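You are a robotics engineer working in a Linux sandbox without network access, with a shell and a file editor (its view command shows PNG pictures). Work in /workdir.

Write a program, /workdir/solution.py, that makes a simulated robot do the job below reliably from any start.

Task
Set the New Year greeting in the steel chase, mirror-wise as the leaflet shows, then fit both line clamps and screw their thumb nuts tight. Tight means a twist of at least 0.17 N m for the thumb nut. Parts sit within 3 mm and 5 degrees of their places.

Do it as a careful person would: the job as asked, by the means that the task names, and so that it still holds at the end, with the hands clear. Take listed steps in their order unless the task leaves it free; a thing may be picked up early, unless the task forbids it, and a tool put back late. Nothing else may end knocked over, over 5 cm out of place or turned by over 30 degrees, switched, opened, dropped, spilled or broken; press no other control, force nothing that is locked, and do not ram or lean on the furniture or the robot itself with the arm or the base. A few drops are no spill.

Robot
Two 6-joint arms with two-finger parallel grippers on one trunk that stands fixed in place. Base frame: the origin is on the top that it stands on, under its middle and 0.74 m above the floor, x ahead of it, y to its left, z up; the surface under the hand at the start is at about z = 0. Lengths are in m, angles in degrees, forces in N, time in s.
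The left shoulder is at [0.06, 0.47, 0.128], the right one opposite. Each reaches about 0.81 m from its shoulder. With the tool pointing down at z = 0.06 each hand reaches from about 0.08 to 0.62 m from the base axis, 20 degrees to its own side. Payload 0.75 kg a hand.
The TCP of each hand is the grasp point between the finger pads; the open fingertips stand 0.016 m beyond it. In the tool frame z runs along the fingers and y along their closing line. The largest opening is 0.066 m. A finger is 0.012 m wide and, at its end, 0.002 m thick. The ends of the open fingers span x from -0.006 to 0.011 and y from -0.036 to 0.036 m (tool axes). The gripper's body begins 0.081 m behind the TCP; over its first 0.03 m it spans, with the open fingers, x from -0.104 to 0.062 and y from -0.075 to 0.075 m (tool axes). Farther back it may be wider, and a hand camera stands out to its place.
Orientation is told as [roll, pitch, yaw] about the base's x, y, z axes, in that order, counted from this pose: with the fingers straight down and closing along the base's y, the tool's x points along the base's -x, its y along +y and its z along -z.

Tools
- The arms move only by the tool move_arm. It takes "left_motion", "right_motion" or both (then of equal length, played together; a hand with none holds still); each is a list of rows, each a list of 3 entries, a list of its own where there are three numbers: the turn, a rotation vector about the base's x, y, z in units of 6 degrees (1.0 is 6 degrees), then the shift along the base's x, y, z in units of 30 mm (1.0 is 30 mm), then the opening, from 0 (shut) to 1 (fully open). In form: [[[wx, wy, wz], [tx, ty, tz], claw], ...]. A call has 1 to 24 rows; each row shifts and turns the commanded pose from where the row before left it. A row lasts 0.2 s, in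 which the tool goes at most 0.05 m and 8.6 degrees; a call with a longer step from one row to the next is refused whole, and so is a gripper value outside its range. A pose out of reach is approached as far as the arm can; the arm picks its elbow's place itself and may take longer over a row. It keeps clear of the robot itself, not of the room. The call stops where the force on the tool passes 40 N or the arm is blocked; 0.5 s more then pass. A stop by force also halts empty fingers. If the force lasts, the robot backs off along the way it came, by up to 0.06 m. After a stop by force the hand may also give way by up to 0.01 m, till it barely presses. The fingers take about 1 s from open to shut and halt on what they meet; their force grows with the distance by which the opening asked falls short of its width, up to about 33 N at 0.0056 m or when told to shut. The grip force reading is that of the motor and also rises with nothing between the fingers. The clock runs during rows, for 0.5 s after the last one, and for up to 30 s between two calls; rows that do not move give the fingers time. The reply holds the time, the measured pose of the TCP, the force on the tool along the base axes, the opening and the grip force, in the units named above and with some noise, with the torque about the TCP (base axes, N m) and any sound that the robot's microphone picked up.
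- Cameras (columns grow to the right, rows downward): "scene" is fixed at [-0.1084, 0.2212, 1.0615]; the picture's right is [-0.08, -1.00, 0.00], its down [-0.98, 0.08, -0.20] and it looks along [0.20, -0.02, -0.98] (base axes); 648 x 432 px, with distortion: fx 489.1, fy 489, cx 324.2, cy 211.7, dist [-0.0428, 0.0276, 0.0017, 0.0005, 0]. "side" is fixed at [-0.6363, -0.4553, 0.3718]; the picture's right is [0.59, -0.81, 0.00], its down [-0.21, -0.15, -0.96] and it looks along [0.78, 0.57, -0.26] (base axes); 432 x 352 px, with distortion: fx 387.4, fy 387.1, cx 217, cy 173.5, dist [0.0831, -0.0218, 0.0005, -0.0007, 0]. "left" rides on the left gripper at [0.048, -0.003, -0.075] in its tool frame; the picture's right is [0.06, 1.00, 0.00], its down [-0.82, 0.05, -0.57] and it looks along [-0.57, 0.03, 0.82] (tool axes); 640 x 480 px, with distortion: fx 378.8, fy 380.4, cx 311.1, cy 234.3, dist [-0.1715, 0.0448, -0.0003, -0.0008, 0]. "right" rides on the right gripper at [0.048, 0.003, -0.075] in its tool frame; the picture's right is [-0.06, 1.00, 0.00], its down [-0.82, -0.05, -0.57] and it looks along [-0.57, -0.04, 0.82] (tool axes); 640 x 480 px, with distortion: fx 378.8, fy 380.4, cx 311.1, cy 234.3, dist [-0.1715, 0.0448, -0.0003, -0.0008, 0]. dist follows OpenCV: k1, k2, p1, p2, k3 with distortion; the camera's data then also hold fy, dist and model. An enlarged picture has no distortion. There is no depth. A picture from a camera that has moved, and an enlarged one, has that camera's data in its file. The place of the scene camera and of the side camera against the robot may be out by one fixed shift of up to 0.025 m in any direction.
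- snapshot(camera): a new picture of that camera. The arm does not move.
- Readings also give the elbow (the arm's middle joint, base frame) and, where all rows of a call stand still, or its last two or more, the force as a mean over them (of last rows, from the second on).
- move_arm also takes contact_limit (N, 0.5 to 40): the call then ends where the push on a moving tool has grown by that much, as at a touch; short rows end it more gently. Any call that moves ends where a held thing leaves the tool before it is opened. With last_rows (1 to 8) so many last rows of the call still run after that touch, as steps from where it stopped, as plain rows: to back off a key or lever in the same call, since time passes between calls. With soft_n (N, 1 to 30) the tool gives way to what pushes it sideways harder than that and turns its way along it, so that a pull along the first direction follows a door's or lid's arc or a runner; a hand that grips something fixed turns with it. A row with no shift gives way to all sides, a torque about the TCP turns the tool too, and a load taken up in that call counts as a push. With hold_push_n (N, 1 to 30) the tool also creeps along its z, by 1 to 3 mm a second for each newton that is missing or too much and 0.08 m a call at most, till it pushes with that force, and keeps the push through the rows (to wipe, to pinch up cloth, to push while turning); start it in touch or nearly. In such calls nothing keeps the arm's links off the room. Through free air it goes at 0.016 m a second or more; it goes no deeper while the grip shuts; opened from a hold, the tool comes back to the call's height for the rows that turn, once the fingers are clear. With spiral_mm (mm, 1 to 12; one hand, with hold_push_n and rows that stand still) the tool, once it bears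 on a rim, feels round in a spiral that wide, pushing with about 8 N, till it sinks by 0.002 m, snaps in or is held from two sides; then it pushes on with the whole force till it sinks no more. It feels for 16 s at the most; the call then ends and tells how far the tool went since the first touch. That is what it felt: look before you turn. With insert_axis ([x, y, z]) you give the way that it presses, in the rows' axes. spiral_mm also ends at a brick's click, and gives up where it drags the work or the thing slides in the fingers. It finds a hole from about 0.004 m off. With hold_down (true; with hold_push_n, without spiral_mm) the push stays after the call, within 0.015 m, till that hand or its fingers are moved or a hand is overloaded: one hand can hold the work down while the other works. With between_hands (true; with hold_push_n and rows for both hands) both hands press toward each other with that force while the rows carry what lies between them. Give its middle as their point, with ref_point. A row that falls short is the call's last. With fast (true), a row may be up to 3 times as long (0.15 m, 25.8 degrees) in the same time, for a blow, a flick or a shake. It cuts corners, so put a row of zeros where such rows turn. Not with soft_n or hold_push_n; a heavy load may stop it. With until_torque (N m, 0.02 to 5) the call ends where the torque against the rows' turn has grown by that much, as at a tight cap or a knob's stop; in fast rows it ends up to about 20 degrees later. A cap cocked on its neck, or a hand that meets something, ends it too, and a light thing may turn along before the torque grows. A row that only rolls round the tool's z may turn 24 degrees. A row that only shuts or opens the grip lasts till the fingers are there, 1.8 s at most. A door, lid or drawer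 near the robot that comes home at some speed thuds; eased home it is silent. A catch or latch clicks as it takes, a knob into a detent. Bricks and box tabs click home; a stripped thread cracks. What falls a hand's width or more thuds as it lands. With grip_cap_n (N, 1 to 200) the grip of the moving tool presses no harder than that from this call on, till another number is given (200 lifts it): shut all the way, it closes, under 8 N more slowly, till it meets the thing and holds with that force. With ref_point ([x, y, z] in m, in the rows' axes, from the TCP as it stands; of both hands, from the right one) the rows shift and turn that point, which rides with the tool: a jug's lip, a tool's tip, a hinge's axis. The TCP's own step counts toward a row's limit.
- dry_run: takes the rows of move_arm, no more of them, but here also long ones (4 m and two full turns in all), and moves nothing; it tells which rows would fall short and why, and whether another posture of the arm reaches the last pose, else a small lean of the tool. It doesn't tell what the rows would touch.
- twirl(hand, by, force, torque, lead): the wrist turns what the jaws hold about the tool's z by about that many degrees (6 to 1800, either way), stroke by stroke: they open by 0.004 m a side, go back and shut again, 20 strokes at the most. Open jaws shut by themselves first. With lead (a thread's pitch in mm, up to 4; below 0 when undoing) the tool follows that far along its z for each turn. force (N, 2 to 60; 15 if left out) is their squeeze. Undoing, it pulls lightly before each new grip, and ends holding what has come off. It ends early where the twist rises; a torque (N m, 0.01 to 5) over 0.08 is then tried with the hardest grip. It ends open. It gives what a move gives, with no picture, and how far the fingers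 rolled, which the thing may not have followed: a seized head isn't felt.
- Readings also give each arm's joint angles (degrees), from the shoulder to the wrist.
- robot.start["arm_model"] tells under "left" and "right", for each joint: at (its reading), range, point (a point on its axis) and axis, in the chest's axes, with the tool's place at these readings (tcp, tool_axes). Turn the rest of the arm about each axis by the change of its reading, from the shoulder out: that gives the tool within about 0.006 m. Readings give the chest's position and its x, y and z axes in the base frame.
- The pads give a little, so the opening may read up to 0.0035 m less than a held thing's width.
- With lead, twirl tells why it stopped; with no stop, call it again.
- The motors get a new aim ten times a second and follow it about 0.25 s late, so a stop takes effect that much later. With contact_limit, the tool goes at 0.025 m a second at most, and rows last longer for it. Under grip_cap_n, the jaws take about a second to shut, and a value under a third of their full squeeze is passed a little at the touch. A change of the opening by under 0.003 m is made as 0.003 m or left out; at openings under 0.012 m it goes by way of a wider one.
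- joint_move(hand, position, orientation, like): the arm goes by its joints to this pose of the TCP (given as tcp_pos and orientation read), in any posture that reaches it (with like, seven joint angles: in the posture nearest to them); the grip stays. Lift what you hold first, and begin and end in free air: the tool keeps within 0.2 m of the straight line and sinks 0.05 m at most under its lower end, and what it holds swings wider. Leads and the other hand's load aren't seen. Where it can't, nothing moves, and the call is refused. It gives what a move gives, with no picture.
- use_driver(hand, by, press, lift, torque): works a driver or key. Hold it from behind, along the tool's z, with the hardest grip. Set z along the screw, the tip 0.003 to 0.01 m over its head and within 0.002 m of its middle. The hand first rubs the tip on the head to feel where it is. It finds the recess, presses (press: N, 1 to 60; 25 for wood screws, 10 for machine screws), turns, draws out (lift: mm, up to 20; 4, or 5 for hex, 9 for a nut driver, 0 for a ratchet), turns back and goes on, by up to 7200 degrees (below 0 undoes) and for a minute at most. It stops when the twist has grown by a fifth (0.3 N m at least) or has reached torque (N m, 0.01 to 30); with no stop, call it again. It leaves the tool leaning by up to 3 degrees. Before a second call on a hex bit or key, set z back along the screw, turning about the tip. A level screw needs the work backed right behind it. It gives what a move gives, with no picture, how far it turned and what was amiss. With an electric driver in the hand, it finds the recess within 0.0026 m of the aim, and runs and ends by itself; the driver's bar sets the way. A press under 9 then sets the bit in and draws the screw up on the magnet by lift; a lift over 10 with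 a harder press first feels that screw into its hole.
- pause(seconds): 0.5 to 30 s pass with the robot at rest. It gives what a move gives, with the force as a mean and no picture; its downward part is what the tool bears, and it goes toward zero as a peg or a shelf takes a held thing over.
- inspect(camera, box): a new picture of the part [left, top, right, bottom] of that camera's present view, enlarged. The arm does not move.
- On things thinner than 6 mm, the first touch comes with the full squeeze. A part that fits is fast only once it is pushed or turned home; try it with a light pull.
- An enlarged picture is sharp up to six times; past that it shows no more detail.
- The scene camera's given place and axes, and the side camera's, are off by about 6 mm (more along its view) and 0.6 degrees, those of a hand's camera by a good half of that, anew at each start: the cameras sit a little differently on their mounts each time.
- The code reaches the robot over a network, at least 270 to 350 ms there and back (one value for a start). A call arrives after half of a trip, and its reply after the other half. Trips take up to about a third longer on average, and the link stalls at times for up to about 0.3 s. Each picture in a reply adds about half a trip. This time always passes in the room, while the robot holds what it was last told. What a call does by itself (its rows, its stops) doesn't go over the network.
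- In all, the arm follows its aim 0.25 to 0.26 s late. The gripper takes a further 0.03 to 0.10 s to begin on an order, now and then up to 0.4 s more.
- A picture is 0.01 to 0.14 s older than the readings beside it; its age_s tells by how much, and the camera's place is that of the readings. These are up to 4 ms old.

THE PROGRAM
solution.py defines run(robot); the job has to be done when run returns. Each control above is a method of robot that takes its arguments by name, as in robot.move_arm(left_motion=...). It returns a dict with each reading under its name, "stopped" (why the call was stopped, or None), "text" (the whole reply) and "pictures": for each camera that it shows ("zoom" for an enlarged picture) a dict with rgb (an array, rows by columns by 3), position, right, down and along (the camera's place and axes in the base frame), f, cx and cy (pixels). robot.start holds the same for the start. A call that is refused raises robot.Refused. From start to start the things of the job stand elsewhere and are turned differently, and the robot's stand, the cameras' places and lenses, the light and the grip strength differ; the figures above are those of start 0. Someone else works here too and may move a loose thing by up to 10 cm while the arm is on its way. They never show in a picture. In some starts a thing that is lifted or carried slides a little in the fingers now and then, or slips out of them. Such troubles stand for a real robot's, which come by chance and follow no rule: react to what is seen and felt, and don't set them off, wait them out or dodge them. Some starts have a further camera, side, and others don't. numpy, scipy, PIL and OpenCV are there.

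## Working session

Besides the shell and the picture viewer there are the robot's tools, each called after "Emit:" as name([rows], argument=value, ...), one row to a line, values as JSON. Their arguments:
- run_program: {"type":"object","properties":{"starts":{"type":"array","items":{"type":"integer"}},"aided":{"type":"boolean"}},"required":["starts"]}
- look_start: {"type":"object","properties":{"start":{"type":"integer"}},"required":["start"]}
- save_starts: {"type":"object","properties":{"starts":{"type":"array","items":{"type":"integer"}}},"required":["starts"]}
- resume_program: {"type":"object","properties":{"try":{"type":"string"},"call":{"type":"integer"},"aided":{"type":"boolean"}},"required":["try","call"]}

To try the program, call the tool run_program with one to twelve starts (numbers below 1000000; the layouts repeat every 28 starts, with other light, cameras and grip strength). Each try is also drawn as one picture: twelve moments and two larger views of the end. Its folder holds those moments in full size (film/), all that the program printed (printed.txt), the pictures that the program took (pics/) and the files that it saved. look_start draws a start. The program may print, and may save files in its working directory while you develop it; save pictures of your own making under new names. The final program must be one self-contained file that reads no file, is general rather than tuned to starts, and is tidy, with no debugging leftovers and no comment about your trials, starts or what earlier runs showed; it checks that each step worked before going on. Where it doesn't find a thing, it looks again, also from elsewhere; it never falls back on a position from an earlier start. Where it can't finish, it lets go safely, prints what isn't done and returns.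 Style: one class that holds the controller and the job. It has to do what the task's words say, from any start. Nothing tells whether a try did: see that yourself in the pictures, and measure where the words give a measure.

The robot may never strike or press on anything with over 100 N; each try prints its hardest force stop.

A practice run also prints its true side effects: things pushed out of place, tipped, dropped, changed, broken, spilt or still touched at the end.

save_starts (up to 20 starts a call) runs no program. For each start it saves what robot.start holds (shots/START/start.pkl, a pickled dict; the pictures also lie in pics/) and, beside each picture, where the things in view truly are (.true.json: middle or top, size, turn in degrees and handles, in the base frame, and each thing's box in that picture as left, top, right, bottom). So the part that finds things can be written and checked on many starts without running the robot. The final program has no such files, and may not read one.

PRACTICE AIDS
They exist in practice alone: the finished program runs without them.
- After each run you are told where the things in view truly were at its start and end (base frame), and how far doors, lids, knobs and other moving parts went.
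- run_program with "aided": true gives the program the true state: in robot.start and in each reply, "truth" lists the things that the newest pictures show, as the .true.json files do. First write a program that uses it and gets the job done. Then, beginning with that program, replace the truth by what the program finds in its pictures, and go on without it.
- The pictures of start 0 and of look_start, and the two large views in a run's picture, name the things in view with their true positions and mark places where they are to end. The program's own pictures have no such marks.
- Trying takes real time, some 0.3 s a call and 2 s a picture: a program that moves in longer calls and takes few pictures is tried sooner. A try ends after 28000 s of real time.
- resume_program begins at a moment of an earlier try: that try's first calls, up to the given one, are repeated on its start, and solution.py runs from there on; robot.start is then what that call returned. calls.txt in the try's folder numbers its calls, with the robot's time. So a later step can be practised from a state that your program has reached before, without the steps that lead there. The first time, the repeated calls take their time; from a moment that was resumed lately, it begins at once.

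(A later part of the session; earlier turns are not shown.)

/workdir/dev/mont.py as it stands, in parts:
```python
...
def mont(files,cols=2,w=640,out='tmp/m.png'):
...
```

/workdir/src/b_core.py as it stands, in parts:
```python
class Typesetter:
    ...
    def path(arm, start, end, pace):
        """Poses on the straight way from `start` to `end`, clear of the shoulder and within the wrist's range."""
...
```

```bash
cd /workdir; sed -n 330,623p src/b_core.py; cat src/d_run.py; cat dev/exp19.py
```

```text
            shoulder = (np.abs(grid - drop) < (width / 2 - .9, depth / 2 - .9)).all(2)
            inside = (face > .7) | shoulder & (np.max(walls, 0) < face + .2)
        elif kind == "nut":
            inside = np.abs(np.linalg.norm(grid, axis=2) - 7.5) < 3
        else:
            inside = (np.abs(grid) < (width / 2 - 1, depth / 2 - 1)).all(2)
        inside &= clear > .99
        if inside.sum() < 80:
            return 0.0
        colours = image[inside] + 12
        if kind in GLYPHS:
            return np.nan_to_num(np.corrcoef(np.log(colours[:, :2].sum(1)), face[inside])[0, 1])
        red, green, blue = colours.T
        if kind == "clamp":
            return np.mean((blue > 1.12 * red) & (blue > .98 * green))
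        return np.mean(~is_felt(colours) & (blue < 1.65 * red) & (blue > .7 * np.maximum(red, green)))

    def seek(self, picture, thing, reach, angles):
        """The pose before the camera at which a thing shows best, within reach of where it is expected."""
        expected, mask = self.expect(picture.arm, thing)[0], self.unhidden(picture, self.top(thing))
        if thing is self.chase:
            return expected @ self.peaks(*self.search(picture, mask, expected, "chase", reach, angles, 2), 2, 1)[0][1]
        peaks = self.peaks(*self.search(picture, mask, expected, thing.kind, reach, angles, .7), .7, 6, 1.5)
        prior, rated = np.diag(spread((1, .3, 1), (.6, 1.5, .5)) ** 2), []
        for place in [np.eye(4)] + [place for _, place in peaks]:
            fit = self.fit(picture, mask, self.shapes[thing.kind], *[expected @ place] * 2, prior, (4, 3, 2, 2))
            likeness = max(self.likeness(picture, mask, thing.kind, fit.seen), 0)
            into_pads = abs((fit.seen - expected)[0, 3]) * (thing.carrier is picture.arm)
            rated.append((fit.share * likeness ** 2 - np.linalg.norm(place[:3, 3]) / 100 - into_pads / 16, fit.seen))
        return max(rated, key=lambda pair: pair[0])[1]

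    def track(self, picture, thing, reach=0.0, angles=(0,), least=.6):
        """Measure a thing, if need be after a search round where it is expected; tells if it is there."""
        expected, slope = self.expect(picture.arm, thing)
        mask, large = self.unhidden(picture, self.top(thing)), thing is self.chase
        seen = self.seek(picture, thing, reach, angles) if reach else expected
        # An outline that is a little too large or small passes for a nearer or farther thing.
        ray = np.r_[invert(expected)[:3, 3] - (0, 0, thing.size[2]), 0, 0, 0] * .3 / thing.size[:2].min()
        prior = slope @ self.covariance @ slope.T + np.outer(ray, ray) + np.diag(spread(.1, .05) ** 2)
        fit = self.fit(picture, mask, self.shapes[thing.kind], seen, expected, prior, (12, 8) * large + (5, 3, 2, 2))
        good = (fit.share >= least and fit.shown > (.04 if large and reach < 10 else .15) and fit.surprise < 8
                and (large or self.likeness(picture, mask, thing.kind, fit.seen) > .6))
        if good:
            self.learn(slope, prior, fit)
        return good

    def track_fingers(self, picture):
        """Measure how the camera sits on its hand by the fingertips in its picture."""
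        expected, slope = self.expect(picture.arm, None)
        prior, shape = slope @ self.covariance @ slope.T, finger_shape(picture.arm.opening)
        fits = [self.fit(picture, picture.clear, shape, shift(x, y) @ expected, expected, prior,
                         (18, 12, 8, 5, 3, 2)) for x in (-2, 2) for y in (-4, 0, 4)]
        fit = max(fits, key=lambda fit: fit.share)
        if fit.share > .8:
            self.learn(slope, prior, fit)
        return fit.share > .8

    def surfaces(self, picture, mask, pose, size):
        """The heights of what a box at about this pose may rest on: the felt, the chase or the table."""
        body = picture.clear.copy()
        self.blank(picture, body, pose, size)
        ring = (cv2.erode(body, np.ones((3, 3))) > cv2.erode(body, np.ones((19, 19)))) & (mask > 0)
        if is_felt(picture.image[ring]).sum() > .3 * ring.sum():
            return [FELT]
        return [SLOT_FLOOR, CHASE_TOP] if self.over_chase(pose[:2, 3]) else [0.0]

    def standing(self, picture, mask, kind, seen):
        """The upright pose of a fitted piece on what it stands on."""
        camera, top = self.camera(picture), SIZES[kind][2]
        pose = camera @ seen
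        level = min(self.surfaces(picture, mask, pose, SIZES[kind]), key=lambda level: abs(level - pose[2, 3]))
        ray = apply(pose, (0, 0, top)) - camera[:3, 3]
        foot = camera[:3, 3] + ray * (level + top - camera[2, 3]) / ray[2] - (0, 0, top)
        return shift(*foot) @ turn("z", bearing(pose[:3, 0]))

    def spot(self, picture, centre, reach, kinds=PIECES):
        """The pieces that a picture shows within reach of a point of the table."""
        level = (SLOT_FLOOR + CHASE_TOP) / 2 if self.over_chase(centre) else FELT
        mask, origin = self.unhidden(picture), invert(self.camera(picture)) @ shift(*centre[:2], level)
        prior, finds = np.diag(spread((2, 2, 3), (1, 1, 6)) ** 2), []
        for kind in kinds:
            scores = self.search(picture, mask, origin, kind, reach, range(0, REPEATS.get(kind, 360), 10), 1.0)
            for score, place in self.peaks(*scores, 1.0, 8):
                if score < .5:
                    break
                fit = self.fit(picture, mask, self.shapes[kind], origin @ place, origin @ place, prior, (4, 3, 2, 2))
                likeness = self.likeness(picture, mask, kind, fit.seen)
                if fit.shown > .85 and fit.share > (.85 if kind in ("space", "slab") else .7) and likeness > .75:
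                    pose = self.standing(picture, mask, kind, fit.seen)
                    finds.append(Record(kind=kind, merit=score * likeness ** 2 - .3 * (kind == "space"),
                                        pose=pose, on_felt=np.isclose(pose[2, 3], FELT)))
        kept = []
        for find in sorted(finds, key=lambda find: -find.merit):
            if (distances(find.pose[:3, 3], [other.pose[:2, 3] for other in kept]) > 10
                    and find.merit > (.75 if find.kind == "nut" else .2)):
                kept.append(find)
        return kept

    def cross_edges(self, picture, plane, half, cell):
        """Where something lies on the chase: it breaks the pattern, which is the same all along."""
        chase, beside = self.where(self.chase), picture.clear.copy()
        self.blank(picture, beside, chase @ shift(z=CHASE_TOP), (200, 87, 0))
        mask = self.unhidden(picture, 0) * (1 - beside)
        for line in LINES:
            for x, y, size in ((SLOT_END, line.y, (3, 21, 8)), (-SLOT_BACK, line.y, (3, 21, 8)),
                               (-STUD_X, line.y, (9, 9, 23)), (90, -39.5, (3, 8, 8))):
                self.blank(picture, mask, chase @ shift(line.way * x, y, SLOT_FLOOR), size)
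        image, clear = self.overhead(picture, mask, plane, half, cell)
        slopes = np.gradient(cv2.GaussianBlur(np.log(image + 12).mean(2), (0, 0), .5, sigmaY=1.5), axis=1)
        marks = np.uint8(np.abs(slopes) > .04) & cv2.erode(np.uint8(clear > .99), np.ones((3, 5)))
        return cv2.morphologyEx(marks, cv2.MORPH_CLOSE, np.ones((3, int(22 / cell) | 1)), borderValue=0)

    def patches(self, picture, kind, centre, reach):
        """Sharp patches in the colour of a kind of piece that no known thing accounts for, as rectangles."""
        mask, chase, cell, grey = self.unhidden(picture, 0), self.where(self.chase), .5, kind in ("space", "nut")
        plane = shift(*centre[:2], 22) @ turn("z", bearing(chase[:3, 0]))
        view = invert(self.camera(picture)) @ plane, int(reach / cell), cell
        if grey:
            self.blank(picture, mask, chase, self.chase.size)
        image, clear = self.overhead(picture, mask, *view)
        marks = self.cross_edges(picture, *view) if grey else 0
        disc, contours = cv2.getStructuringElement(cv2.MORPH_ELLIPSE, (13, 13)), []
        for cooler in (1.25, 1.1) if grey else (1,):
            coloured = np.uint8(binary_fill_holes(has_colour(kind, image, cooler)) & (clear > .99)) | marks
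            contours += cv2.findContours(cv2.morphologyEx(coloured, cv2.MORPH_OPEN, disc),
                                         cv2.RETR_EXTERNAL, cv2.CHAIN_APPROX_NONE)[0]
        contrast, found = cv2.morphologyEx(image, cv2.MORPH_GRADIENT, np.ones((5, 5))).max(2) + 15.0 * marks, []
        for contour in contours:
            middle, sides, angle = cv2.minAreaRect(contour)
            sides, area = (np.array(sides) + 1) * cell, cv2.contourArea(contour) * cell ** 2
            fitting = area > max(100, .6 * sides.prod()) and sides.max() < 1.4 * np.linalg.norm(SIZES[kind])
            if fitting and np.median(contrast[contour[:, 0, 1], contour[:, 0, 0]]) > 14:
                pose = plane @ shift(*(np.array(middle) * cell - reach)) @ turn("z", angle + 90 * sides.argmax())
                found.append(Stray(kind, pose, np.sort(sides)[::-1], False))
        for slab in self.spot(picture, centre, reach, ["slab"] * (kind == "space")):
            if distances(slab.pose[:3, 3], [self.where(thing)[:2, 3] for thing in self.pieces()]) > 14:
                found.append(Stray(kind, slab.pose, SIZES["slab"][:2], False))
        return found

    # ------------------------------------------------------------------ moving

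    def command_for(self, arm, goal, ways=np.zeros(6)):
        """What has to be commanded for the tool to come to `goal`, with each joint turning its way, 1 or -1."""
        reach = (distances(apply(goal, (0, 0, -WRIST)), arm.shoulder[:2]) - 400) / 150
        lead = arm.lag + (SAG + ways[:, None] * FRICTION) @ (1, reach) * DEGREE
        return self.bend(arm, self.joints_for(arm, goal), lead - arm.offsets.value) @ goal @ invert(arm.play.value)

    def joint_steps(self, arm, start, end):
        return self.joints_for(arm, end) - self.joints_for(arm, start)

    @staticmethod
    def path(arm, start, end, pace):
        """Poses on the straight way from `start` to `end`, clear of the shoulder and within the wrist's range."""
        ends = np.array([start[:3, 3], end[:3, 3]]) - arm.shoulder
        azimuths, headings = bearing(ends.T), [bearing(-pose[:3, 0]) for pose in (start, end)]
        swing = np.diff(azimuths + wrap(headings - azimuths))[0]
        first, last = turn("z", -headings[0]) @ start, turn("z", -headings[1]) @ end
        lean, least = difference(last, first)[3:], np.hypot(*ends.T[:2]).min()
        length = np.linalg.norm(ends[1] - ends[0]) * least / np.hypot(*np.linspace(*ends).T[:2]).min()
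        count = max(length / pace, (abs(swing) + np.linalg.norm(lean) / DEGREE) / 8.3)
        poses = []
        for part in np.linspace(0, 1, int(count) + 2):
            out = ends[0] + part * (ends[1] - ends[0])
            out[:2] *= max(least / np.hypot(*out[:2]), 1)
            poses.append(turn("z", headings[0] + part * swing) @ step_pose(np.r_[0, 0, 0, part * lean]) @ first)
            poses[-1][:3, 3] = arm.shoulder + out
        return poses

    @staticmethod
    def row(arm, step):
        return [(step[3:] / DEGREE / 6).tolist(), (step[:3] / 30).tolist(), arm.claw / FULL_OPENING]

    def play(self, arm, poses, **options):
        """Command poses, one a row; tells by the reply whether the stop that `options` ask for came."""
        rows = [self.row(arm, difference(after, before)) for before, after in zip([arm.aim] + poses, poses)]
        for first in range(0, len(rows), 24):
            reply = self.robot.move_arm(**{arm.name + "_motion": rows[first:first + 24]}, **options)
            arm.aim, arm.parked = poses[:first + 24][-1], False
            self.take_readings(reply)
            if reply["stopped"] or "out of reach" in reply["text"]:
                arm.aim, arm.goal = self.command_for(arm, self.tool(arm)), self.tool(arm)
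                if not reply["stopped"]:
                    raise self.Blocked(f"the {arm.name} arm does not get there")
                break
        if self.held(arm) and arm.opening < 6:
            raise self.Setback(f"the {self.held(arm).kind} slipped out")
        if reply["stopped"] and not (options and re.search("torque|sank", reply["stopped"])):
            raise self.Setback(reply["stopped"])
        return reply

    def move(self, arm, *goals, pace=15.0, rest=0):
        """Go through true tool poses, `pace` millimetres a row, and stand still for `rest` rows."""
        poses, start = [arm.aim], self.tool(arm)
        for goal in goals:
            ways = np.clip(self.joint_steps(arm, start, goal) / (.15 * DEGREE), -1, 1)
            leg = self.path(arm, self.command_for(arm, arm.goal, ways), self.command_for(arm, goal, ways), pace)
            poses += self.path(arm, poses[-1], leg[1], 45)[1:] + leg[2:]
            arm.goal = start = goal
        return self.play(arm, poses[1:] + poses[-1:] * rest)

    def descend(self, arm, goal, heights):
        """Come down to `goal` through free air in stages, learning at each how far the joints still lag."""
        for height in heights:
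            self.move(arm, shift(z=height) @ goal, pace=10)
            if np.linalg.norm((arm.goal - self.tool(arm))[:3, 3]) > 20:
                self.start_afresh(arm)
                raise self.Setback(f"the {arm.name} arm fell short")
            arm.lag = np.clip(arm.lag + .6 * self.joint_steps(arm, self.tool(arm), arm.goal), -.03, .03)

    def jump(self, arm, goal):
        """Go by the joints, which also tells for certain what the arm's command is."""
        aim = self.command_for(arm, goal)
        angles = Rotation.from_matrix((aim @ DOWN)[:3, :3]).as_euler("xyz", True)
        like = np.insert(np.degrees(self.joints_for(arm, aim)), 2, 0)
        self.take_readings(self.robot.joint_move(hand=arm.name, position=(aim[:3, 3] / 1000).tolist(),
                                                 orientation=angles.tolist(), like=like.tolist()))
        arm.aim, arm.goal = aim, goal

    def grip(self, arm, opening):
        arm.claw = opening
        self.play(arm, [arm.aim])

    def rise(self, arm, height=CARRY):
        if arm.goal[2, 3] < height - 1:
            with suppress(self.Blocked):
                self.move(arm, shift(z=height - arm.goal[2, 3]) @ arm.goal)

    def cross(self, arm, goal):
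        """Go straight to a pose in free air; where the robot itself is in the way, higher up and by the joints."""
        try:
            self.move(arm, goal, pace=28 if self.held(arm) else 36)
        except self.Blocked:
            self.rise(arm, HIGH)
            self.jump(arm, shift(z=max(HIGH - goal[2, 3], 0)) @ goal)
            self.move(arm, goal)

    def start_afresh(self, arm):
        """Go up into free air and there set the command, which has become uncertain."""
        self.rise(arm)
        self.jump(arm, arm.goal)

    def park(self, arm):
        if not arm.parked:
            self.rise(arm, HIGH)
            self.cross(arm, shift(270, 440 * arm.side, 200) @ DOWN)
            self.jump(arm, arm.goal)
            arm.parked = True

    def make_room(self, arm):
        self.park(self.arms[arm is self.arms[0]])

    def travel(self, arm, goal):
        """Go to `goal`, or above it, at a height that clears everything on the table."""
        self.make_room(arm)
        self.rise(arm)
        self.cross(arm, shift(z=max(CARRY - goal[2, 3], 0)) @ goal)

    def strain(self, arm, goal):
        """How awkward it is for an arm to come down to a pose; infinite beyond the joints' ranges."""
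        wrist = apply(goal, (0, 0, -WRIST)) + (0, 0, max(CARRY - goal[2, 3], 0)) - arm.shoulder
        roll, pitch = abs(wrap(bearing(-goal[:3, 0]) - bearing(goal[:3, 3] - arm.shoulder))), 70
        if np.linalg.norm(wrist) > 592:
            return np.inf
        if goal[2, 2] > -.95:
            pitch, roll = np.abs(np.degrees(self.joints_for(arm, goal)[4:]))
        if roll > 166:
            return np.inf
        overhang = max(self.outside(corner) for corner in apply(goal, BODY[[0, 15, 16, 31]]))
        return (max(np.linalg.norm(wrist) - 530, 0) / 20 + max(210 - np.hypot(*wrist[:2]), 0) / 40
                + max(roll - 90, 0) / 60 + max(35 - pitch, 0) / 6 + max(overhang - 125, 0) / 15)

    def reaches(self, arm, *goals):
        """Ask the robot whether the arm gets down to these poses without meeting itself."""
        if max(self.strain(arm, goal) for goal in goals) == np.inf:
            return False
        self.make_room(arm)
        rows, start = [], arm.aim
        for goal in goals:
            for end in (self.command_for(arm, shift(z=height) @ goal) for height in (30, -4)):
                poses = self.path(arm, start, end, 1000)
                rows.append(self.row(arm, sum(map(difference, poses[1:], poses))))
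                start = end
        short = re.search(r"short: row ([\d, ]+)", self.robot.dry_run(**{arm.name + "_motion": rows})["text"])
        return not short or all(int(row) % 2 for row in re.findall(r"\d+", short[1]))

    def best(self, options):
        """The cheapest of some options whose arm can take up all of its poses, or None."""
        options = list(options)
        for option in options:
            option.cost += sum(self.strain(option.arm, pose) for pose in option.poses) + .2 * option.arm.parked
        for option in sorted(options, key=lambda option: option.cost)[:24]:
            if option.cost < 14 and self.reaches(option.arm, *option.poses):
                return option
        return None
def run(robot):
    Typesetter(robot).run()
# forced drops right beside the chase's walls; nuts are only started
LIMIT=40
_approach=Dev.approach
DROPPED=set()
def approach(self,arm,place,clear):
    seed=int(abs(self.robot.start['pictures']['scene']['f'])*1000)%100000
    chosen=set(np.random.default_rng(seed).permutation(17)[:2].tolist())|{0,6,15,16}
    rng=np.random.default_rng(seed+self.done*7+1)
    if self.done in chosen and self.done not in DROPPED:
        DROPPED.add(self.done);self.make_room(arm);th=self.held(arm);C=self.where(self.chase)
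        a=apply(invert(C),th.origin[:3,3]);b=place[:3,3]
        for t in np.linspace(1,0,200):
            p=a+t*(b-a)
            if (np.abs(p[:2])>np.array([105,46])+th.size[:2].max()/2+6).any(): break
        target=apply(C,(p[0],p[1],rng.uniform(25,50)))
        goal=turn('z',rng.uniform(-15,15))@turn('x',rng.uniform(-12,12))@arm.goal
        goal[:3,3]+=target-(goal@th.pose.value)[:3,3]
        if self.reaches(arm,goal):
            self.travel(arm,goal);self.move(arm,goal);self.grip(arm,arm.opening+14);note('DROP',th.kind,p[:2]);self.rise(arm)
            self.grip(arm,0)
    _approach(self,arm,place,clear)
Dev.approach=approach
Dev.screw_nut=lambda self,nut:None
```

```bash
cd /workdir; cat dev/n.sh; for s in 1046 1051 1053; do echo == $s; grep -E "DROP|LUMP|NO PLAN|SETBACK|STEP" runs/043_start$s/notes.txt | tail -14 | cut -c1-170; done
```

```text
#!/bin/bash
# n.sh RUN from to [width]
awk -F'[][ ]' -v a=$2 -v b=$3 '$2>=a && $2<=b' /workdir/runs/$1/notes.txt | cut -c1-${4:-170}
== 1046
[1766 2627s]  LUMP nut [370.1 -77.7] none true space [158. -33.  18.] tilt 0
[1808 2691s]  LUMP nut [44.1  3.4] [  5.  -18.4   0.   55.1] [41.2 28.1] true 2 [107.  14.  20.] tilt 0
[1835 2702s]  NO PLAN
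[2010 3018s]  LUMP nut [ -4.4 -62. ] none true star [115. -32.  20.] tilt 0
[2035 3027s]  NO PLAN
[2035 3027s]  LUMP nut [-41.8  26.7] none true star [102.  45.  20.] tilt 0
[2057 3027s]  NO PLAN
[2057 3027s]  LUMP nut [-73.3   4.9] none true 7 [105.  27.  20.] tilt 0
[2077 3027s]  NO PLAN
[2077 3027s]  LUMP nut [-77.2 -25.8] none true 2 [107.  14.  20.] tilt 0
[2137 3128s]  NO PLAN
[2137 3128s]  LUMP nut [-60.6 -10.4] none true 2 [107.  14.  20.] tilt 0
[2154 3169s] SETBACK not to be found: nut
[2154 3169s] SETBACK not to be found: nut
== 1051
[855 1228s] STEP 16 nut
[918 1333s]  LUMP nut [238.1 120. ] none true clamp [261. 106.  14.] tilt 0
[1140 1719s]  LUMP nut [17.4 -4.8] [41.7 -9.4  0.  76.9] [29.9  7.7] true 0 [231.  22.  20.] tilt 0
[1167 1728s]  NO PLAN
[1199 1801s]  LUMP nut [14.8  8.2] none true 2 [229.  36.  20.] tilt 0
[1445 2243s] SETBACK not to be found: nut
[1445 2243s] STEP 16 nut
[1473 2293s]  LUMP nut [ 12.5 -44.9] none true star [236.  -9.  20.] tilt 0
[1753 2786s]  LUMP nut [13.9  7.7] [ 42.5 -10.6   0.   74.6] [28.3  7.6] true 2 [229.  36.  20.] tilt 0
[1780 2796s]  NO PLAN
[1798 2831s]  LUMP nut [ 18.7 -31.8] [ 36.  -18.2   0.   66. ] [33.6  8.5] true 2 [233.   9.  20.] tilt 0
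[1822 2831s]  NO PLAN
[2059 3273s] SETBACK not to be found: nut
[2059 3273s] SETBACK not to be found: nut
== 1053
[727 1064s]  LUMP nut [205.1 157.9] [204.8 157.6   0.  -11.1] [21.   9.2] true clamp [217. 103.  14.] tilt 0
[745 1092s]  LUMP nut [197.8 220.1] none true clamp [217. 103.  14.] tilt 0
[844 1266s]  LUMP nut [460.9 194. ] none true clamp [217. 103.  14.] tilt 0
[849 1272s]  LUMP nut [464.8 295.7] none true clamp [217. 103.  14.] tilt 0
[907 1386s]  LUMP nut [ 449.8 -132.2] none true space [238. -15.  18.] tilt 0
[927 1424s]  LUMP nut [480.4 200.9] none true clamp [217. 103.  14.] tilt 0
[1230 2002s] SETBACK the right arm does not get there
[1235 2008s]  LUMP nut [ 17.7 -12.7] none true 0 [189.  18.  20.] tilt 0
[1254 2037s] SETBACK not to be found: nut
[1254 2037s] STEP 15 nut
[1466 2411s] SETBACK the right arm does not get there
[1486 2435s]  LUMP nut [19.9  9.5] none true 2 [187.  32.  20.] tilt 0
[1781 2984s] SETBACK not to be found: nut
[1781 2984s] SETBACK not to be found: nut
```

```bash
cd /workdir; cat dev/tail2.py; cat dev/state.py; cat tmp/d2.py
```

```text
# ======================= dev only
import pickle, json, time, traceback, glob, os
np.set_printoptions(precision=1, suppress=True, linewidth=200)
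RESUME=None
LIMIT=10
NOTES=[];SPY=None;FITS=[];SETBACKS=[];SAVES={};DEPTHS=[0]
def note(*a):
    NOTES.append(f'[{SPY.n} {SPY.t:.0f}s] '+' '.join(str(x) for x in a))
def six(T):
    v=pose_step(T); v[3:]/=DEGREE; return v
class Spy:
    def __init__(s, robot):
        s.r=robot; s.start=robot.start; s.Refused=robot.Refused; s.log={}; s.t=0; s.n=RESUME[1] if RESUME else 0; s.last=s.start; s.truth=s.start.get('truth'); s.pics=[]; s.truths={}
    def __getattr__(s, name):
        def call(**kw):
            s.n+=1
            try: r=getattr(s.r,name)(**kw)
            except s.Refused as e:
                s.log[s.n]=(name,kw,e.args); note('REFUSED',name,e); raise
            s.t=r.get('time_s',s.t)
            if 'left_opening' in r: s.last=r
            if name=='snapshot': s.pics.append(s.n); s.truth=r.get('truth'); s.truths[s.n]=s.truth
            s.log[s.n]=(name,kw,{k:v for k,v in r.items() if k not in('pictures','truth','text')})
            if r.get('stopped'): note('STOP',r['stopped'][:90])
            odd=[l[:200] for l in r.get('text','').split('\n') if not l.startswith(('left_','right_','chest','time_s','taken','stopped','every row','stops so far')) and 'joints allow' not in l and l]
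            if odd: note('TEXT',[o[:110] for o in odd])
            return r
        return call
NAMES={'blank':'space','h':'H','a':'A','p':'P','y':'Y','star':'star','two':'2','nought':'0','seven':'7','line':'clamp','steel':'chase'}
def truth_list(T):
    out=[]
    for t in T or []:
        w=t['name'].split();k=NAMES.get(w[0]) or NAMES.get(w[1],t['name'])
        out.append((k,shift(*np.array(t['centre'])*1e3)@turn('z',t['yaw']),t.get('tilt',0)))
    return out
def near_truth(p):
    T=[(distances(q[:3,3],p[:2]),k,q[:3,3],t) for k,q,t in truth_list(SPY.truth) if k!='chase']
    return 'true {1} {2} tilt {3}'.format(*min(T,key=lambda x:x[0])) if T else ''
class Dev(Typesetter):
    class Setback(Exception):
        def __init__(s,*a):
            super().__init__(*a); note('SETBACK',*a); SETBACKS.append(f'{SPY.n}:{str(a[0])[:50]}')
    class Blocked(Setback): pass
    def fit(self, picture, mask, shape, seen, expected, covariance, spans):
        f=super().fit(picture, mask, shape, seen, expected, covariance, spans)
        kind=[k for k,v in self.shapes.items() if v is shape]
        self.lastfit=f;self.lastlike=1
        if spans[0]!=4: FITS.append(dict(call=getattr(picture,'call',0),kind=kind[0] if kind else 'fingers',start=seen,expected=expected,cov=covariance,seen=f.seen,share=f.share,shown=f.shown,surprise=f.surprise,spans=spans,op=picture.arm.opening if picture.arm else 0,mask=cv2.imencode('.png',(mask*255).astype(np.uint8))[1]))
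        return f
    def likeness(self,*a):
        self.lastlike=super().likeness(*a); return self.lastlike
    def look(self, arm):
        p=super().look(arm); p.call=SPY.n; FITS.append(dict(call=p.call,kind='camera',arm=arm.name,tool=self.tool(arm),seat=arm.seat.value,op=arm.opening,chase=self.where(self.chase))); return p
    def track(self, picture, thing, *a, **k):
        g=super().track(picture, thing, *a, **k); f=self.lastfit
        note('   track',thing.kind,'held' if thing.carrier is picture.arm else '','OK' if g else 'FAIL',f'sh {f.share:.2f} vis {f.shown:.2f} like {self.lastlike:.2f} surp {f.surprise:.1f}',f.step/spread(1,1))
        return g
    def track_fingers(self,p):
        g=super().track_fingers(p); note('   fingers',g,p.arm.seat.value[:3,3]); return g
    def spot(self,p,c,r,*a):
        f=super().spot(p,c,r,*a)
        if f or not a: note('   spot',np.array(c[:2]),r,' '.join(f'{x.kind}:{x.merit:.2f}@{x.pose[0,3]:.0f},{x.pose[1,3]:.0f},{x.pose[2,3]:.0f}/{bearing(x.pose[:3,0]):.0f}' for x in f))
        return f
    def best(self,options):
        o=super().best(options)
        if not o: note(' NO PLAN')
        elif hasattr(o,'thing'): note(' plan',o.arm.name,o.thing.kind,f'cost {o.cost:.1f} head {bearing(-o.grasp[:3,0]):.0f} tilt {np.degrees(np.arcsin(o.grasp[2,0])):.0f}',o.poses[0][:2,3],*(('->',o.target[:3,3],'J',*[np.degrees(self.joints_for(o.arm,p))[3:].round() for p in o.poses]) if o.thing.kind=='lump' else ()))
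        return o
    def size_up(self,kind,place,*a):
        l=super().size_up(kind,place,*a);note(' LUMP',kind,place[:2],*((six(self.where(l))[[0,1,2,5]],l.size[:2]) if l else ('none',)),near_truth(place));return l
    def pattern(self,l,side):
        b=super().pattern(l,side);note('  black',side,round(b,2));return b
    def state(self,tag,arm):
        th=self.held(arm);r=SPY.last;C=self.where(self.chase)
        note('  '+tag,six(self.in_chase(th)) if th else '','err',C[:3,:3].T@(self.tool(arm)-arm.goal)[:3,3],'F',C[:3,:3].T@r[arm.name+'_ft_force'],'op',round(arm.opening,1))
    def pick(self,arm,thing,grasp):
        super().pick(arm,thing,grasp); note('  picked',(thing.pose.value-invert(grasp))[:3,3],'op',round(arm.opening,1),'N',SPY.last[arm.name+'_grip_force'])
    def arrive(self,arm,goal,*a):
        n=SPY.n
        try: super().arrive(arm,goal,*a)
        finally: note('  arrive',(invert(goal)@self.tool(arm))[:3,3],'calls',SPY.n-n)
    def approach(self,arm,*a):
        super().approach(arm,*a); self.state('above',arm)
    def thread(self,arm,*a):
        n=SPY.n
        try: super().thread(arm,*a)
        finally: self.state(f'sunk/{SPY.n-n}',arm)
    def release(self,arm,*a):
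        self.state('release',arm); super().release(arm,*a)
    def check(self,arm,step):
        try: super().check(arm,step)
        finally:
            if step.thing: note('  PLACED',step.kind,six(invert(step.place)@self.in_chase(step.thing)),'chase',six(self.where(self.chase))[[0,1,5]])
    def roll(self,arm,deg):
        r=super().roll(arm,deg); note('  roll',r,'j',np.degrees(arm.joints[5]).round(),'T',round(-np.dot(SPY.last[arm.name+'_ft_torque'],arm.reading[:3,2]),2),'op',round(arm.opening,1)); return r
    def free_arc(self,arm,nut):
        n=len(NOTES);r=super().free_arc(arm,nut);del NOTES[n:];note('  ARC',arm.name,r);return r
    def take_nut(self,arm,nut,*a):
        super().take_nut(arm,nut,*a); note('  NUT',self.in_chase(nut)[:3,3].round(1),'chase',six(self.where(self.chase))[[0,1,5]])
    def wring(self,arm,*a):
        n=SPY.n;r=super().wring(arm,*a)
        note('  WRING',round(r,2),' '.join(f"{-np.dot(SPY.log[k][2][arm.name+'_ft_torque'],arm.reading[:3,2]):.2f}/{SPY.log[k][2][arm.name+'_opening']*1e3:.1f}" for k in range(n+1,SPY.n+1))); return r
    def save(self):
        SAVES[SPY.n]=pickle.dumps({k:v for k,v in vars(self).items() if k not in('robot','shapes','lastfit','prepare','done')})
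    @property
    def done(self): return next((i for i,s in enumerate(self.steps) if not s.done),99)
    def carry_out(self):
        if len(SETBACKS)>LIMIT: raise RuntimeError('too many setbacks')
        self.save(); note('STEP',self.done,self.pending()[0].kind); super().carry_out()
    def review(self,step):
        note(' REVIEW',step.kind); super().review(step)
    def screw_nut(self,step):
        self.save(); super().screw_nut(step)
def run(robot):
    global SPY
    SPY=Spy(robot); job=None; t0=time.process_time()
    try:
        if RESUME:
            job=Dev.__new__(Dev); vars(job).update(pickle.loads(pickle.load(open(f'/workdir/runs/{RESUME[0]}/log.pkl','rb'))['saves'][RESUME[1]]))
            job.robot=SPY; job.shapes={k:shape_of(k) for k in SIZES}; job.prepare=lambda:None
            for a in job.arms:
                if not hasattr(a,'mount'):
                    a.lag=np.zeros(6)
                    a.mount=invert(a.reading)@job.as_picture(SPY.snapshot(camera=a.name)['pictures'][a.name]).place
        else: job=Dev(SPY)
        job.run()
    except Exception:
        note(traceback.format_exc()); print(traceback.format_exc()[-300:])
    SPY.snapshot(camera='scene')
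    T=truth_list(SPY.truth);C=[p for k,p,_ in T if k=='chase']
    if C and job:
        C=C[0].copy();C[2,3]=0;worst=[]
        for s in job.steps[:-2]:
            E=[(np.linalg.norm((d:=invert(s.place@shift(z=SIZES[s.kind][2]/2))@invert(C)@p)[:3,3]),abs(wrap(bearing(d[:3,0]))),t) for k,p,t in T if k==s.kind]
            e=min(E) if E else (99,0,0); worst.append(e)
        note('TRUTH',' '.join(f'{s.kind}:{e[0]:.1f}/{e[1]:.0f}/{e[2]}' for s,e in zip(job.steps,worst)))
        print('worst',np.max(worst,0))
    open('notes.txt','w').write('\n'.join(NOTES)+'\n'); pickle.dump(dict(log=SPY.log,fits=FITS,pics=SPY.pics,saves=SAVES,truths=SPY.truths),open('log.pkl','wb'))
    print('cpu',round(time.process_time()-t0),'setbacks',len(SETBACKS),[s for s in SETBACKS if 'slipped' not in s][:8])
import sys;sys.path.insert(0,'/workdir/dev')
from lib import *
SH={k:shape_of(k) for k in SIZES};_R={}
def state(run,call):
    """the job as at the last STEP before a call, and that call's picture with its camera fixed"""
    R=_R[run]=_R.get(run) or Run(run)
    job=Typesetter.__new__(Typesetter);vars(job).update(pickle.loads(R.L['saves'][max(k for k in R.L['saves'] if k<=call)]));job.shapes=SH
    c=R.fit(call,'camera');arm=[a for a in job.arms if a.name==c['arm']][0]
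    p=R.pic(call);p.arm=arm;arm.seat.value=c['seat'];arm.opening=c['op'];job.tool=lambda a:c['tool'];job.chase.pose.value=c['chase']
    return job,p
import sys,re;sys.path.insert(0,'/workdir/dev')
from state import *
old={};exec(''.join(open(f'tmp/src_v9/{n}.py').read() for n in('a_head','b_core','c_job')),old)
for run,first,kind,true in(('042_start1118',476,'space',(417,-49)),('042_start1045',80,'space',(177,222)),('042_start1046',765,'nut',(139,125)),('042_start1048',788,'nut',(203,-110))):
    V=[(int(m[1]),np.array(m[2].replace('-',' -').split(),float),int(m[3])) for m in re.finditer(r'\[(\d+) \d+s\]    spot \[(.*?)\] (90|30) ',open(f'runs/{run}/notes.txt').read()) if int(m[1])>first][:60]
    T={k:[0,0,0,0] for k in('old','new')};sizes=[]
    for call,ctr,r in V:
        job,p=state(run,call);job.spot=lambda *a:[]
        for k,fn in(('old',old['Typesetter'].patches),('new',Typesetter.patches)):
            F=fn(job,p,kind,ctr,105 if r==90 else 50);near=[f for f in F if distances(f.pose[:3,3],true)<18]
            T[k][2*(r==30)]+=bool(near);T[k][2*(r==30)+1]+=len({tuple(np.round(f.pose[:2,3]/25)) for f in F if distances(f.pose[:3,3],true)>=18})
            if k=='new' and r==30: sizes+=[np.r_[f.pose[:2,3],f.sides].round().tolist() for f in near[-1:]]
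    print(run,len(V),'hit/false wide, hit/false plumb',T,sizes[:3])
```

```bash
cd /workdir; for s in 1046 1051 1053; do echo == $s; grep -E "DROP|SETBACK|STEP 1[56]" runs/043_start$s/notes.txt | cut -c1-120; ls runs/043_start$s/film | head -20 | tr '\n' ' '; ls runs/043_start$s/pics | tail -1; done; cat dev/multi.py; cat dev/lib.py
```

```text
== 1046
[89 138s] DROP space [120.4  27.4]
[91 140s] SETBACK the space slipped out
[277 407s] DROP Y [-120.3   30.9]
[279 409s] SETBACK the Y slipped out
[374 562s] DROP space [-120.2  -10.3]
[376 565s] SETBACK the space slipped out
[614 902s] STEP 15 nut
[631 928s] DROP nut [-123.3   27.3]
[633 932s] SETBACK the nut slipped out
[633 932s] STEP 15 nut
[853 1309s] SETBACK the left arm does not get there
[856 1312s] SETBACK the left arm does not get there
[1180 1806s] SETBACK the left arm does not get there
[1397 2083s] SETBACK not to be found: nut
[1397 2083s] STEP 15 nut
[2154 3169s] SETBACK not to be found: nut
[2154 3169s] SETBACK not to be found: nut
00_0s.png 01_67s.png 02_158s.png 03_305s.png 04_594s.png 05_814s.png 06_1244s.png 07_1698s.png 08_2202s.png 09_2570s.png 10_3000s.png 11_3177s.png 997_left.png
== 1051
[81 118s] DROP space [120.5  -6.5]
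[83 121s] SETBACK the space slipped out
[284 403s] DROP space [-120.5   -3.4]
[286 406s] SETBACK the space slipped out
[368 533s] DROP star [-122.8  -15.6]
[370 536s] SETBACK the star slipped out
[551 795s] DROP 2 [119.9 -18.4]
[553 798s] SETBACK the 2 slipped out
[641 939s] SETBACK the star is not where it was
[703 1036s] SETBACK the clamp is not where it was
[727 1072s] STEP 15 nut
[744 1098s] DROP nut [-123.4   24.9]
[746 1101s] SETBACK the nut slipped out
[746 1101s] STEP 15 nut
[830 1188s] STEP 16 nut
[838 1203s] SETBACK the nut is not where it was
[839 1209s] STEP 16 nut
[853 1225s] DROP nut [123.3 -15.1]
[855 1228s] SETBACK the nut slipped out
[855 1228s] STEP 16 nut
[1445 2243s] SETBACK not to be found: nut
[1445 2243s] STEP 16 nut
[2059 3273s] SETBACK not to be found: nut
[2059 3273s] SETBACK not to be found: nut
00_0s.png 01_72s.png 02_163s.png 03_325s.png 04_620s.png 05_849s.png 06_1161s.png 07_1590s.png 08_2172s.png 09_2535s.png 10_2962s.png 11_3284s.png 997_left.png
== 1053
[97 149s] DROP space [119.9  14.4]
[99 152s] SETBACK the space slipped out
[219 344s] SETBACK the space lay on its side
[375 553s] DROP space [-120.4   19.9]
[377 556s] SETBACK the space slipped out
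[632 924s] DROP clamp [134.   -4.1]
[634 927s] SETBACK the clamp slipped out
[688 1006s] STEP 15 nut
[705 1032s] DROP nut [-123.4   37.4]
[707 1035s] SETBACK the nut slipped out
[707 1035s] STEP 15 nut
[1230 2002s] SETBACK the right arm does not get there
[1254 2037s] SETBACK not to be found: nut
[1254 2037s] STEP 15 nut
[1466 2411s] SETBACK the right arm does not get there
[1781 2984s] SETBACK not to be found: nut
[1781 2984s] SETBACK not to be found: nut
00_0s.png 01_66s.png 02_151s.png 03_293s.png 04_566s.png 05_778s.png 06_1067s.png 07_1463s.png 08_2002s.png 09_2338s.png 10_2733s.png 11_2994s.png 996_left.png
# multi.py cols width RUN:call ...
import sys;sys.path.insert(0,'/workdir/dev')
from lib import *
ims=[];Rs={}
for a in sys.argv[3:]:
    r,c=a.split(':');R=Rs.setdefault(r,None) or Run(r);Rs[r]=R;im=cv2.imread(R.files[int(c)])
    cv2.putText(im,a[9:],(5,25),0,.9,(255,0,255),2);ims.append(im)
mont(ims,int(sys.argv[1]),int(sys.argv[2]))
import sys,pickle,json,glob,os,numpy as np,cv2
exec(open('/workdir/src/a_head.py').read()+open('/workdir/src/b_core.py').read()+open('/workdir/src/c_job.py').read())
np.set_printoptions(precision=2,suppress=True,linewidth=220)
sys.path.insert(0,'/workdir/dev')
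from mont import mont
def load_pic(f):
    d=json.load(open(f[:-4]+'.json')); d['rgb']=cv2.imread(f)[...,::-1].copy(); return d
class Run:
    def __init__(s,name):
        s.d='/workdir/runs/'+name; s.L=pickle.load(open(s.d+'/log.pkl','rb')); s.log=s.L['log']; s.fits=s.L['fits']
        if 'pics' in s.L:
            mine=sorted(glob.glob(s.d+'/pics/*.png'),key=lambda f:int(os.path.basename(f).split('_')[0]));s.files=dict(zip(s.L['pics'],mine[len(mine)-len(s.L['pics']):]));return
        mine=sorted(glob.glob(s.d+'/pics/*.png'),key=lambda f:int(os.path.basename(f).split('_')[0]))
        files=(s.L.get('files') or []);n=sum(l[0]=='snapshot' for l in s.log)-len(files);files=files+mine[len(mine)-n:]
        s.files=dict(zip([i+1 for i,l in enumerate(s.log) if l[0] in('snapshot','inspect')],files))
    def pic(s,call): return Typesetter.as_picture(load_pic(s.files[call]))
    def fit(s,call,kind): return [f for f in s.fits if f['call']==call and f['kind']==kind][-1]
def flat(pic,plane,half,cell):
    im,_=Typesetter.overhead(pic,pic.clear,plane,int(half/cell),cell); return np.clip(im,0,255).astype(np.uint8)[...,::-1].copy()
def six(T):
    v=pose_step(T); v[3:]/=DEGREE; return v
```

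```bash
cd /workdir; dev/n.sh 043_start1046 625 700 150 | grep -v track | head -20; dev/n.sh 043_start1051 850 925 150 | grep -v track| head -14;  dev/n.sh 043_start1053 700 750 150 | grep -v track| head -14; python - <<'E'
import sys;sys.path.insert(0,'dev')
from lib import *
ims=[cv2.imread(f) for s in (1046,1051,1053) for f in sorted(glob.glob(f'runs/043_start{s}/film/11*'))]
print([i.shape for i in ims])
mont(ims,3,600)
E
```

```text
[626 921s]   picked [-0.6  0.  -1.4] op 23.1 N 32.9
[631 928s] DROP nut [-123.3   27.3]
[633 932s] SETBACK the nut slipped out
[633 932s] STEP 15 nut
[641 939s]    spot [135.9 220. ] 90 
[645 945s]    spot [181.2 270.6] 90 
[649 953s]    spot [162. 358.] 90 
[650 953s] TEXT ["left hand would fall short: row 2 (row 2: the arm would meet the robot's body; short by 0.006 m and 0.0 degree"]
[654 960s]    spot [100. 376.] 90 
[658 970s]    spot [ 72.5 265. ] 90 6:0.82@84,220,7/-87
[662 976s]    spot [ 91.2 136.2] 90 6:0.82@84,220,7/-90 clamp:0.68@138,83,8/100 space:0.51@142,56,8/100
[666 983s]    spot [170.7 110.7] 90 P:0.84@148,26,8/-80 Y:0.78@145,41,8/-80 clamp:0.77@138,83,8/100 space:0.50@142,55,8/100
[670 990s]    spot [200. 160.] 90 
[674 996s]    spot [120.  60.] 90 0:0.89@110,-2,8/105 P:0.84@148,25,8/-79 P:0.84@150,11,8/-80 Y:0.82@145,41,8/-80 7:0.81@105,25,8/-80 2:0.80@107,11,8/
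[678 1005s]    spot [136.9 128.4] 30 
[678 1005s]  LUMP nut [136.9 128.4] [137.9 127.8   0.   -1.2] [25.  13.6] true clamp [138.  85.  14.] tilt 0
[679 1005s]  plan left lump cost 2.9 head -90 tilt 0 [137.9 124.3] -> [134.4 216.9   7. ] J [ -0.  51. -14.] [ -0.  47. -89.]
[684 1018s]   arrive [-0.4  1.3 -1.2] calls 1
[685 1019s]   picked [0.2 0.  0.6] op 23.4 N 33.4
[690 1028s]   release [-206.    41.5    6.5    0.2   -0.2    6.5] err [-0.7 -0.4  0.6] F [0.7 0.3 6.6] op 23.4
[853 1225s] DROP nut [123.3 -15.1]
[855 1228s] SETBACK the nut slipped out
[855 1228s] STEP 16 nut
[863 1238s]    spot [ 265.3 -158.9] 90 space:0.33@254,-123,7/96
[867 1244s]    spot [ 216.7 -140. ] 90 
[871 1250s]    spot [197.5 -72.5] 90 H:0.79@274,2,8/98 2:0.75@230,9,8/-82 star:0.69@233,-9,8/-82 clamp:0.64@237,-46,8/-82 space:0.48@275,-13,8/98
[875 1257s]    spot [292.7 -61.8] 90 H:0.80@273,1,8/98 A:0.69@270,18,8/-83 space:0.50@275,-13,8/99
[879 1264s]    spot [ 332. -148.] 90 
[883 1270s]    spot [ 327.1 -245.9] 90 
[887 1276s]    spot [ 255. -265.] 90 R:0.82@199,-266,7/-82
[891 1282s]    spot [ 220. -230.] 90 R:0.83@199,-266,7/-82
[895 1290s]    spot [ 310. -310.] 90 
[899 1296s]    spot [ 360. -280.] 90 
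[903 1304s]    spot [260. -20.] 90 0:0.87@227,22,8/99 H:0.86@270,-4,16/98 P:0.81@268,35,8/-83 2:0.80@229,8,8/-82 P:0.80@266,49,8/-82 7:0.80@223,49,8/-
[700 1025s]   picked [-0.2  0.  -1.2] op 23.8 N 32.7
[705 1032s] DROP nut [-123.4   37.4]
[707 1035s] SETBACK the nut slipped out
[707 1035s] STEP 15 nut
[715 1043s]    spot [240. 240.] 90 6:0.81@237,230,7/-76
[719 1049s]    spot [191.8 190. ] 90 clamp:0.64@212,104,8/101
[723 1056s]    spot [191.1 111.1] 90 P:0.80@223,46,8/-79 7:0.79@181,45,8/-80 Y:0.79@221,61,8/-80 2:0.78@183,32,8/-81 star:0.75@176,70,16/-80 0:0.75@18
[727 1064s]    spot [205.1 157.9] 30 
[727 1064s]  LUMP nut [205.1 157.9] [204.8 157.6   0.  -11.1] [21.   9.2] true clamp [217. 103.  14.] tilt 0
[728 1064s]  plan left lump cost 1.3 head -0 tilt 0 [208.2 156.9] -> [197.8 220.1   7. ] J [ 0. 50. 53.] [ 0. 48. -0.]
[733 1074s]   arrive [0.2 0.2 0.7] calls 1
[734 1076s]   picked [-0.3  0.  -2.1] op 8.6 N 33.1
[739 1084s]   release [-190.1   27.9    7.5    0.    -0.1   18.2] err [-0.  -0.   1.4] F [1.  1.4 9.9] op 8.6
[745 1092s]    spot [197.8 220.1] 30 space:0.43@198,218,7/28
[(400, 640, 3), (400, 640, 3), (400, 640, 3)]
```

View /workdir/tmp/m.png

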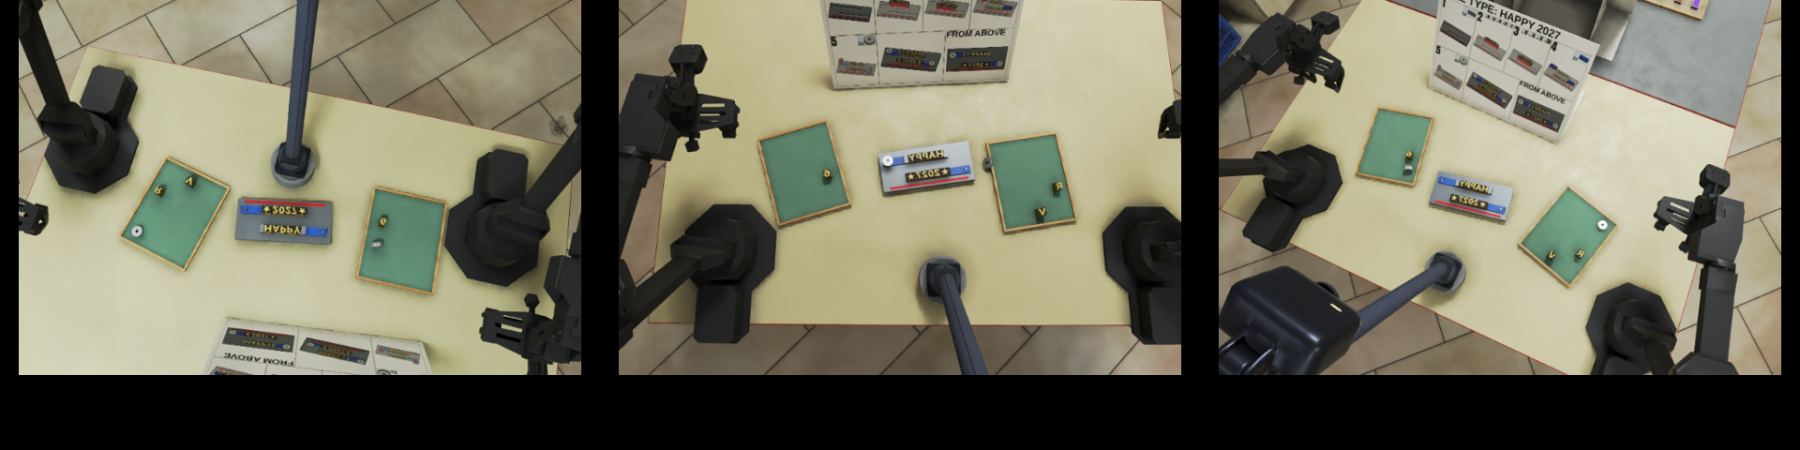

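```bash
cd /workdir; dev/n.sh 043_start1046 690 720 170 | grep -v track | head -8; dev/n.sh 043_start1051 905 925 170 | grep -v track | head; python dev/multi.py 3 600 043_start1046:696 043_start1053:745 043_start1051:863 043_start1051:867 043_start1051:871 043_start1051:875
```

```text
[690 1028s]   release [-206.    41.5    6.5    0.2   -0.2    6.5] err [-0.7 -0.4  0.6] F [0.7 0.3 6.6] op 23.4
[696 1038s]    spot [134.4 216.9] 30 space:0.43@137,215,7/17
[696 1038s]  LUMP nut [134.4 216.9] none true clamp [138.  85.  14.] tilt 0
[701 1046s]    spot [70.  33.3] 90 0:0.88@111,-2,8/100 2:0.82@108,11,8/-81 2:0.82@113,-16,8/-80 7:0.80@105,25,8/-81 star:0.75@103,43,8/-80 star:0.71@117,-35,8/-80
[708 1061s]    spot [ 20.8 -68.5] 30 
[708 1061s]  LUMP nut [ 20.8 -68.5] none true clamp [121. -66.  14.] tilt 0
[709 1061s] TEXT ["right hand would fall short: row 1, 2 (row 1: the arm would meet the robot's body; short by 0.034 m and 1.0 de"]
[710 1061s] TEXT ["right hand would fall short: row 1, 2 (row 1: the arm would meet the robot's body; short by 0.044 m and 28.0 d"]
[910 1318s]    spot [216.9  41.5] 90 0:0.89@227,21,8/98 2:0.84@229,7,8/-83 2:0.83@225,34,8/-82 7:0.81@221,52,16/-82 P:0.79@265,47,8/-82 P:0.78@268,33,8/-82 nut:0.77@261,1
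[914 1325s]    spot [270.  70.] 90 P:0.87@265,47,8/-82 P:0.87@267,33,8/-82 A:0.83@270,17,8/-81 Y:0.82@263,63,8/-82 H:0.78@273,-0,8/98 space:0.42@261,76,8/98
[918 1333s]    spot [238.1 120. ] 30 nut:0.76@258,117,16/0
[918 1333s]  LUMP nut [238.1 120. ] none true clamp [261. 106.  14.] tilt 0
[923 1340s]    spot [210.7 238.6] 90 6:0.85@228,253,7/-73
```

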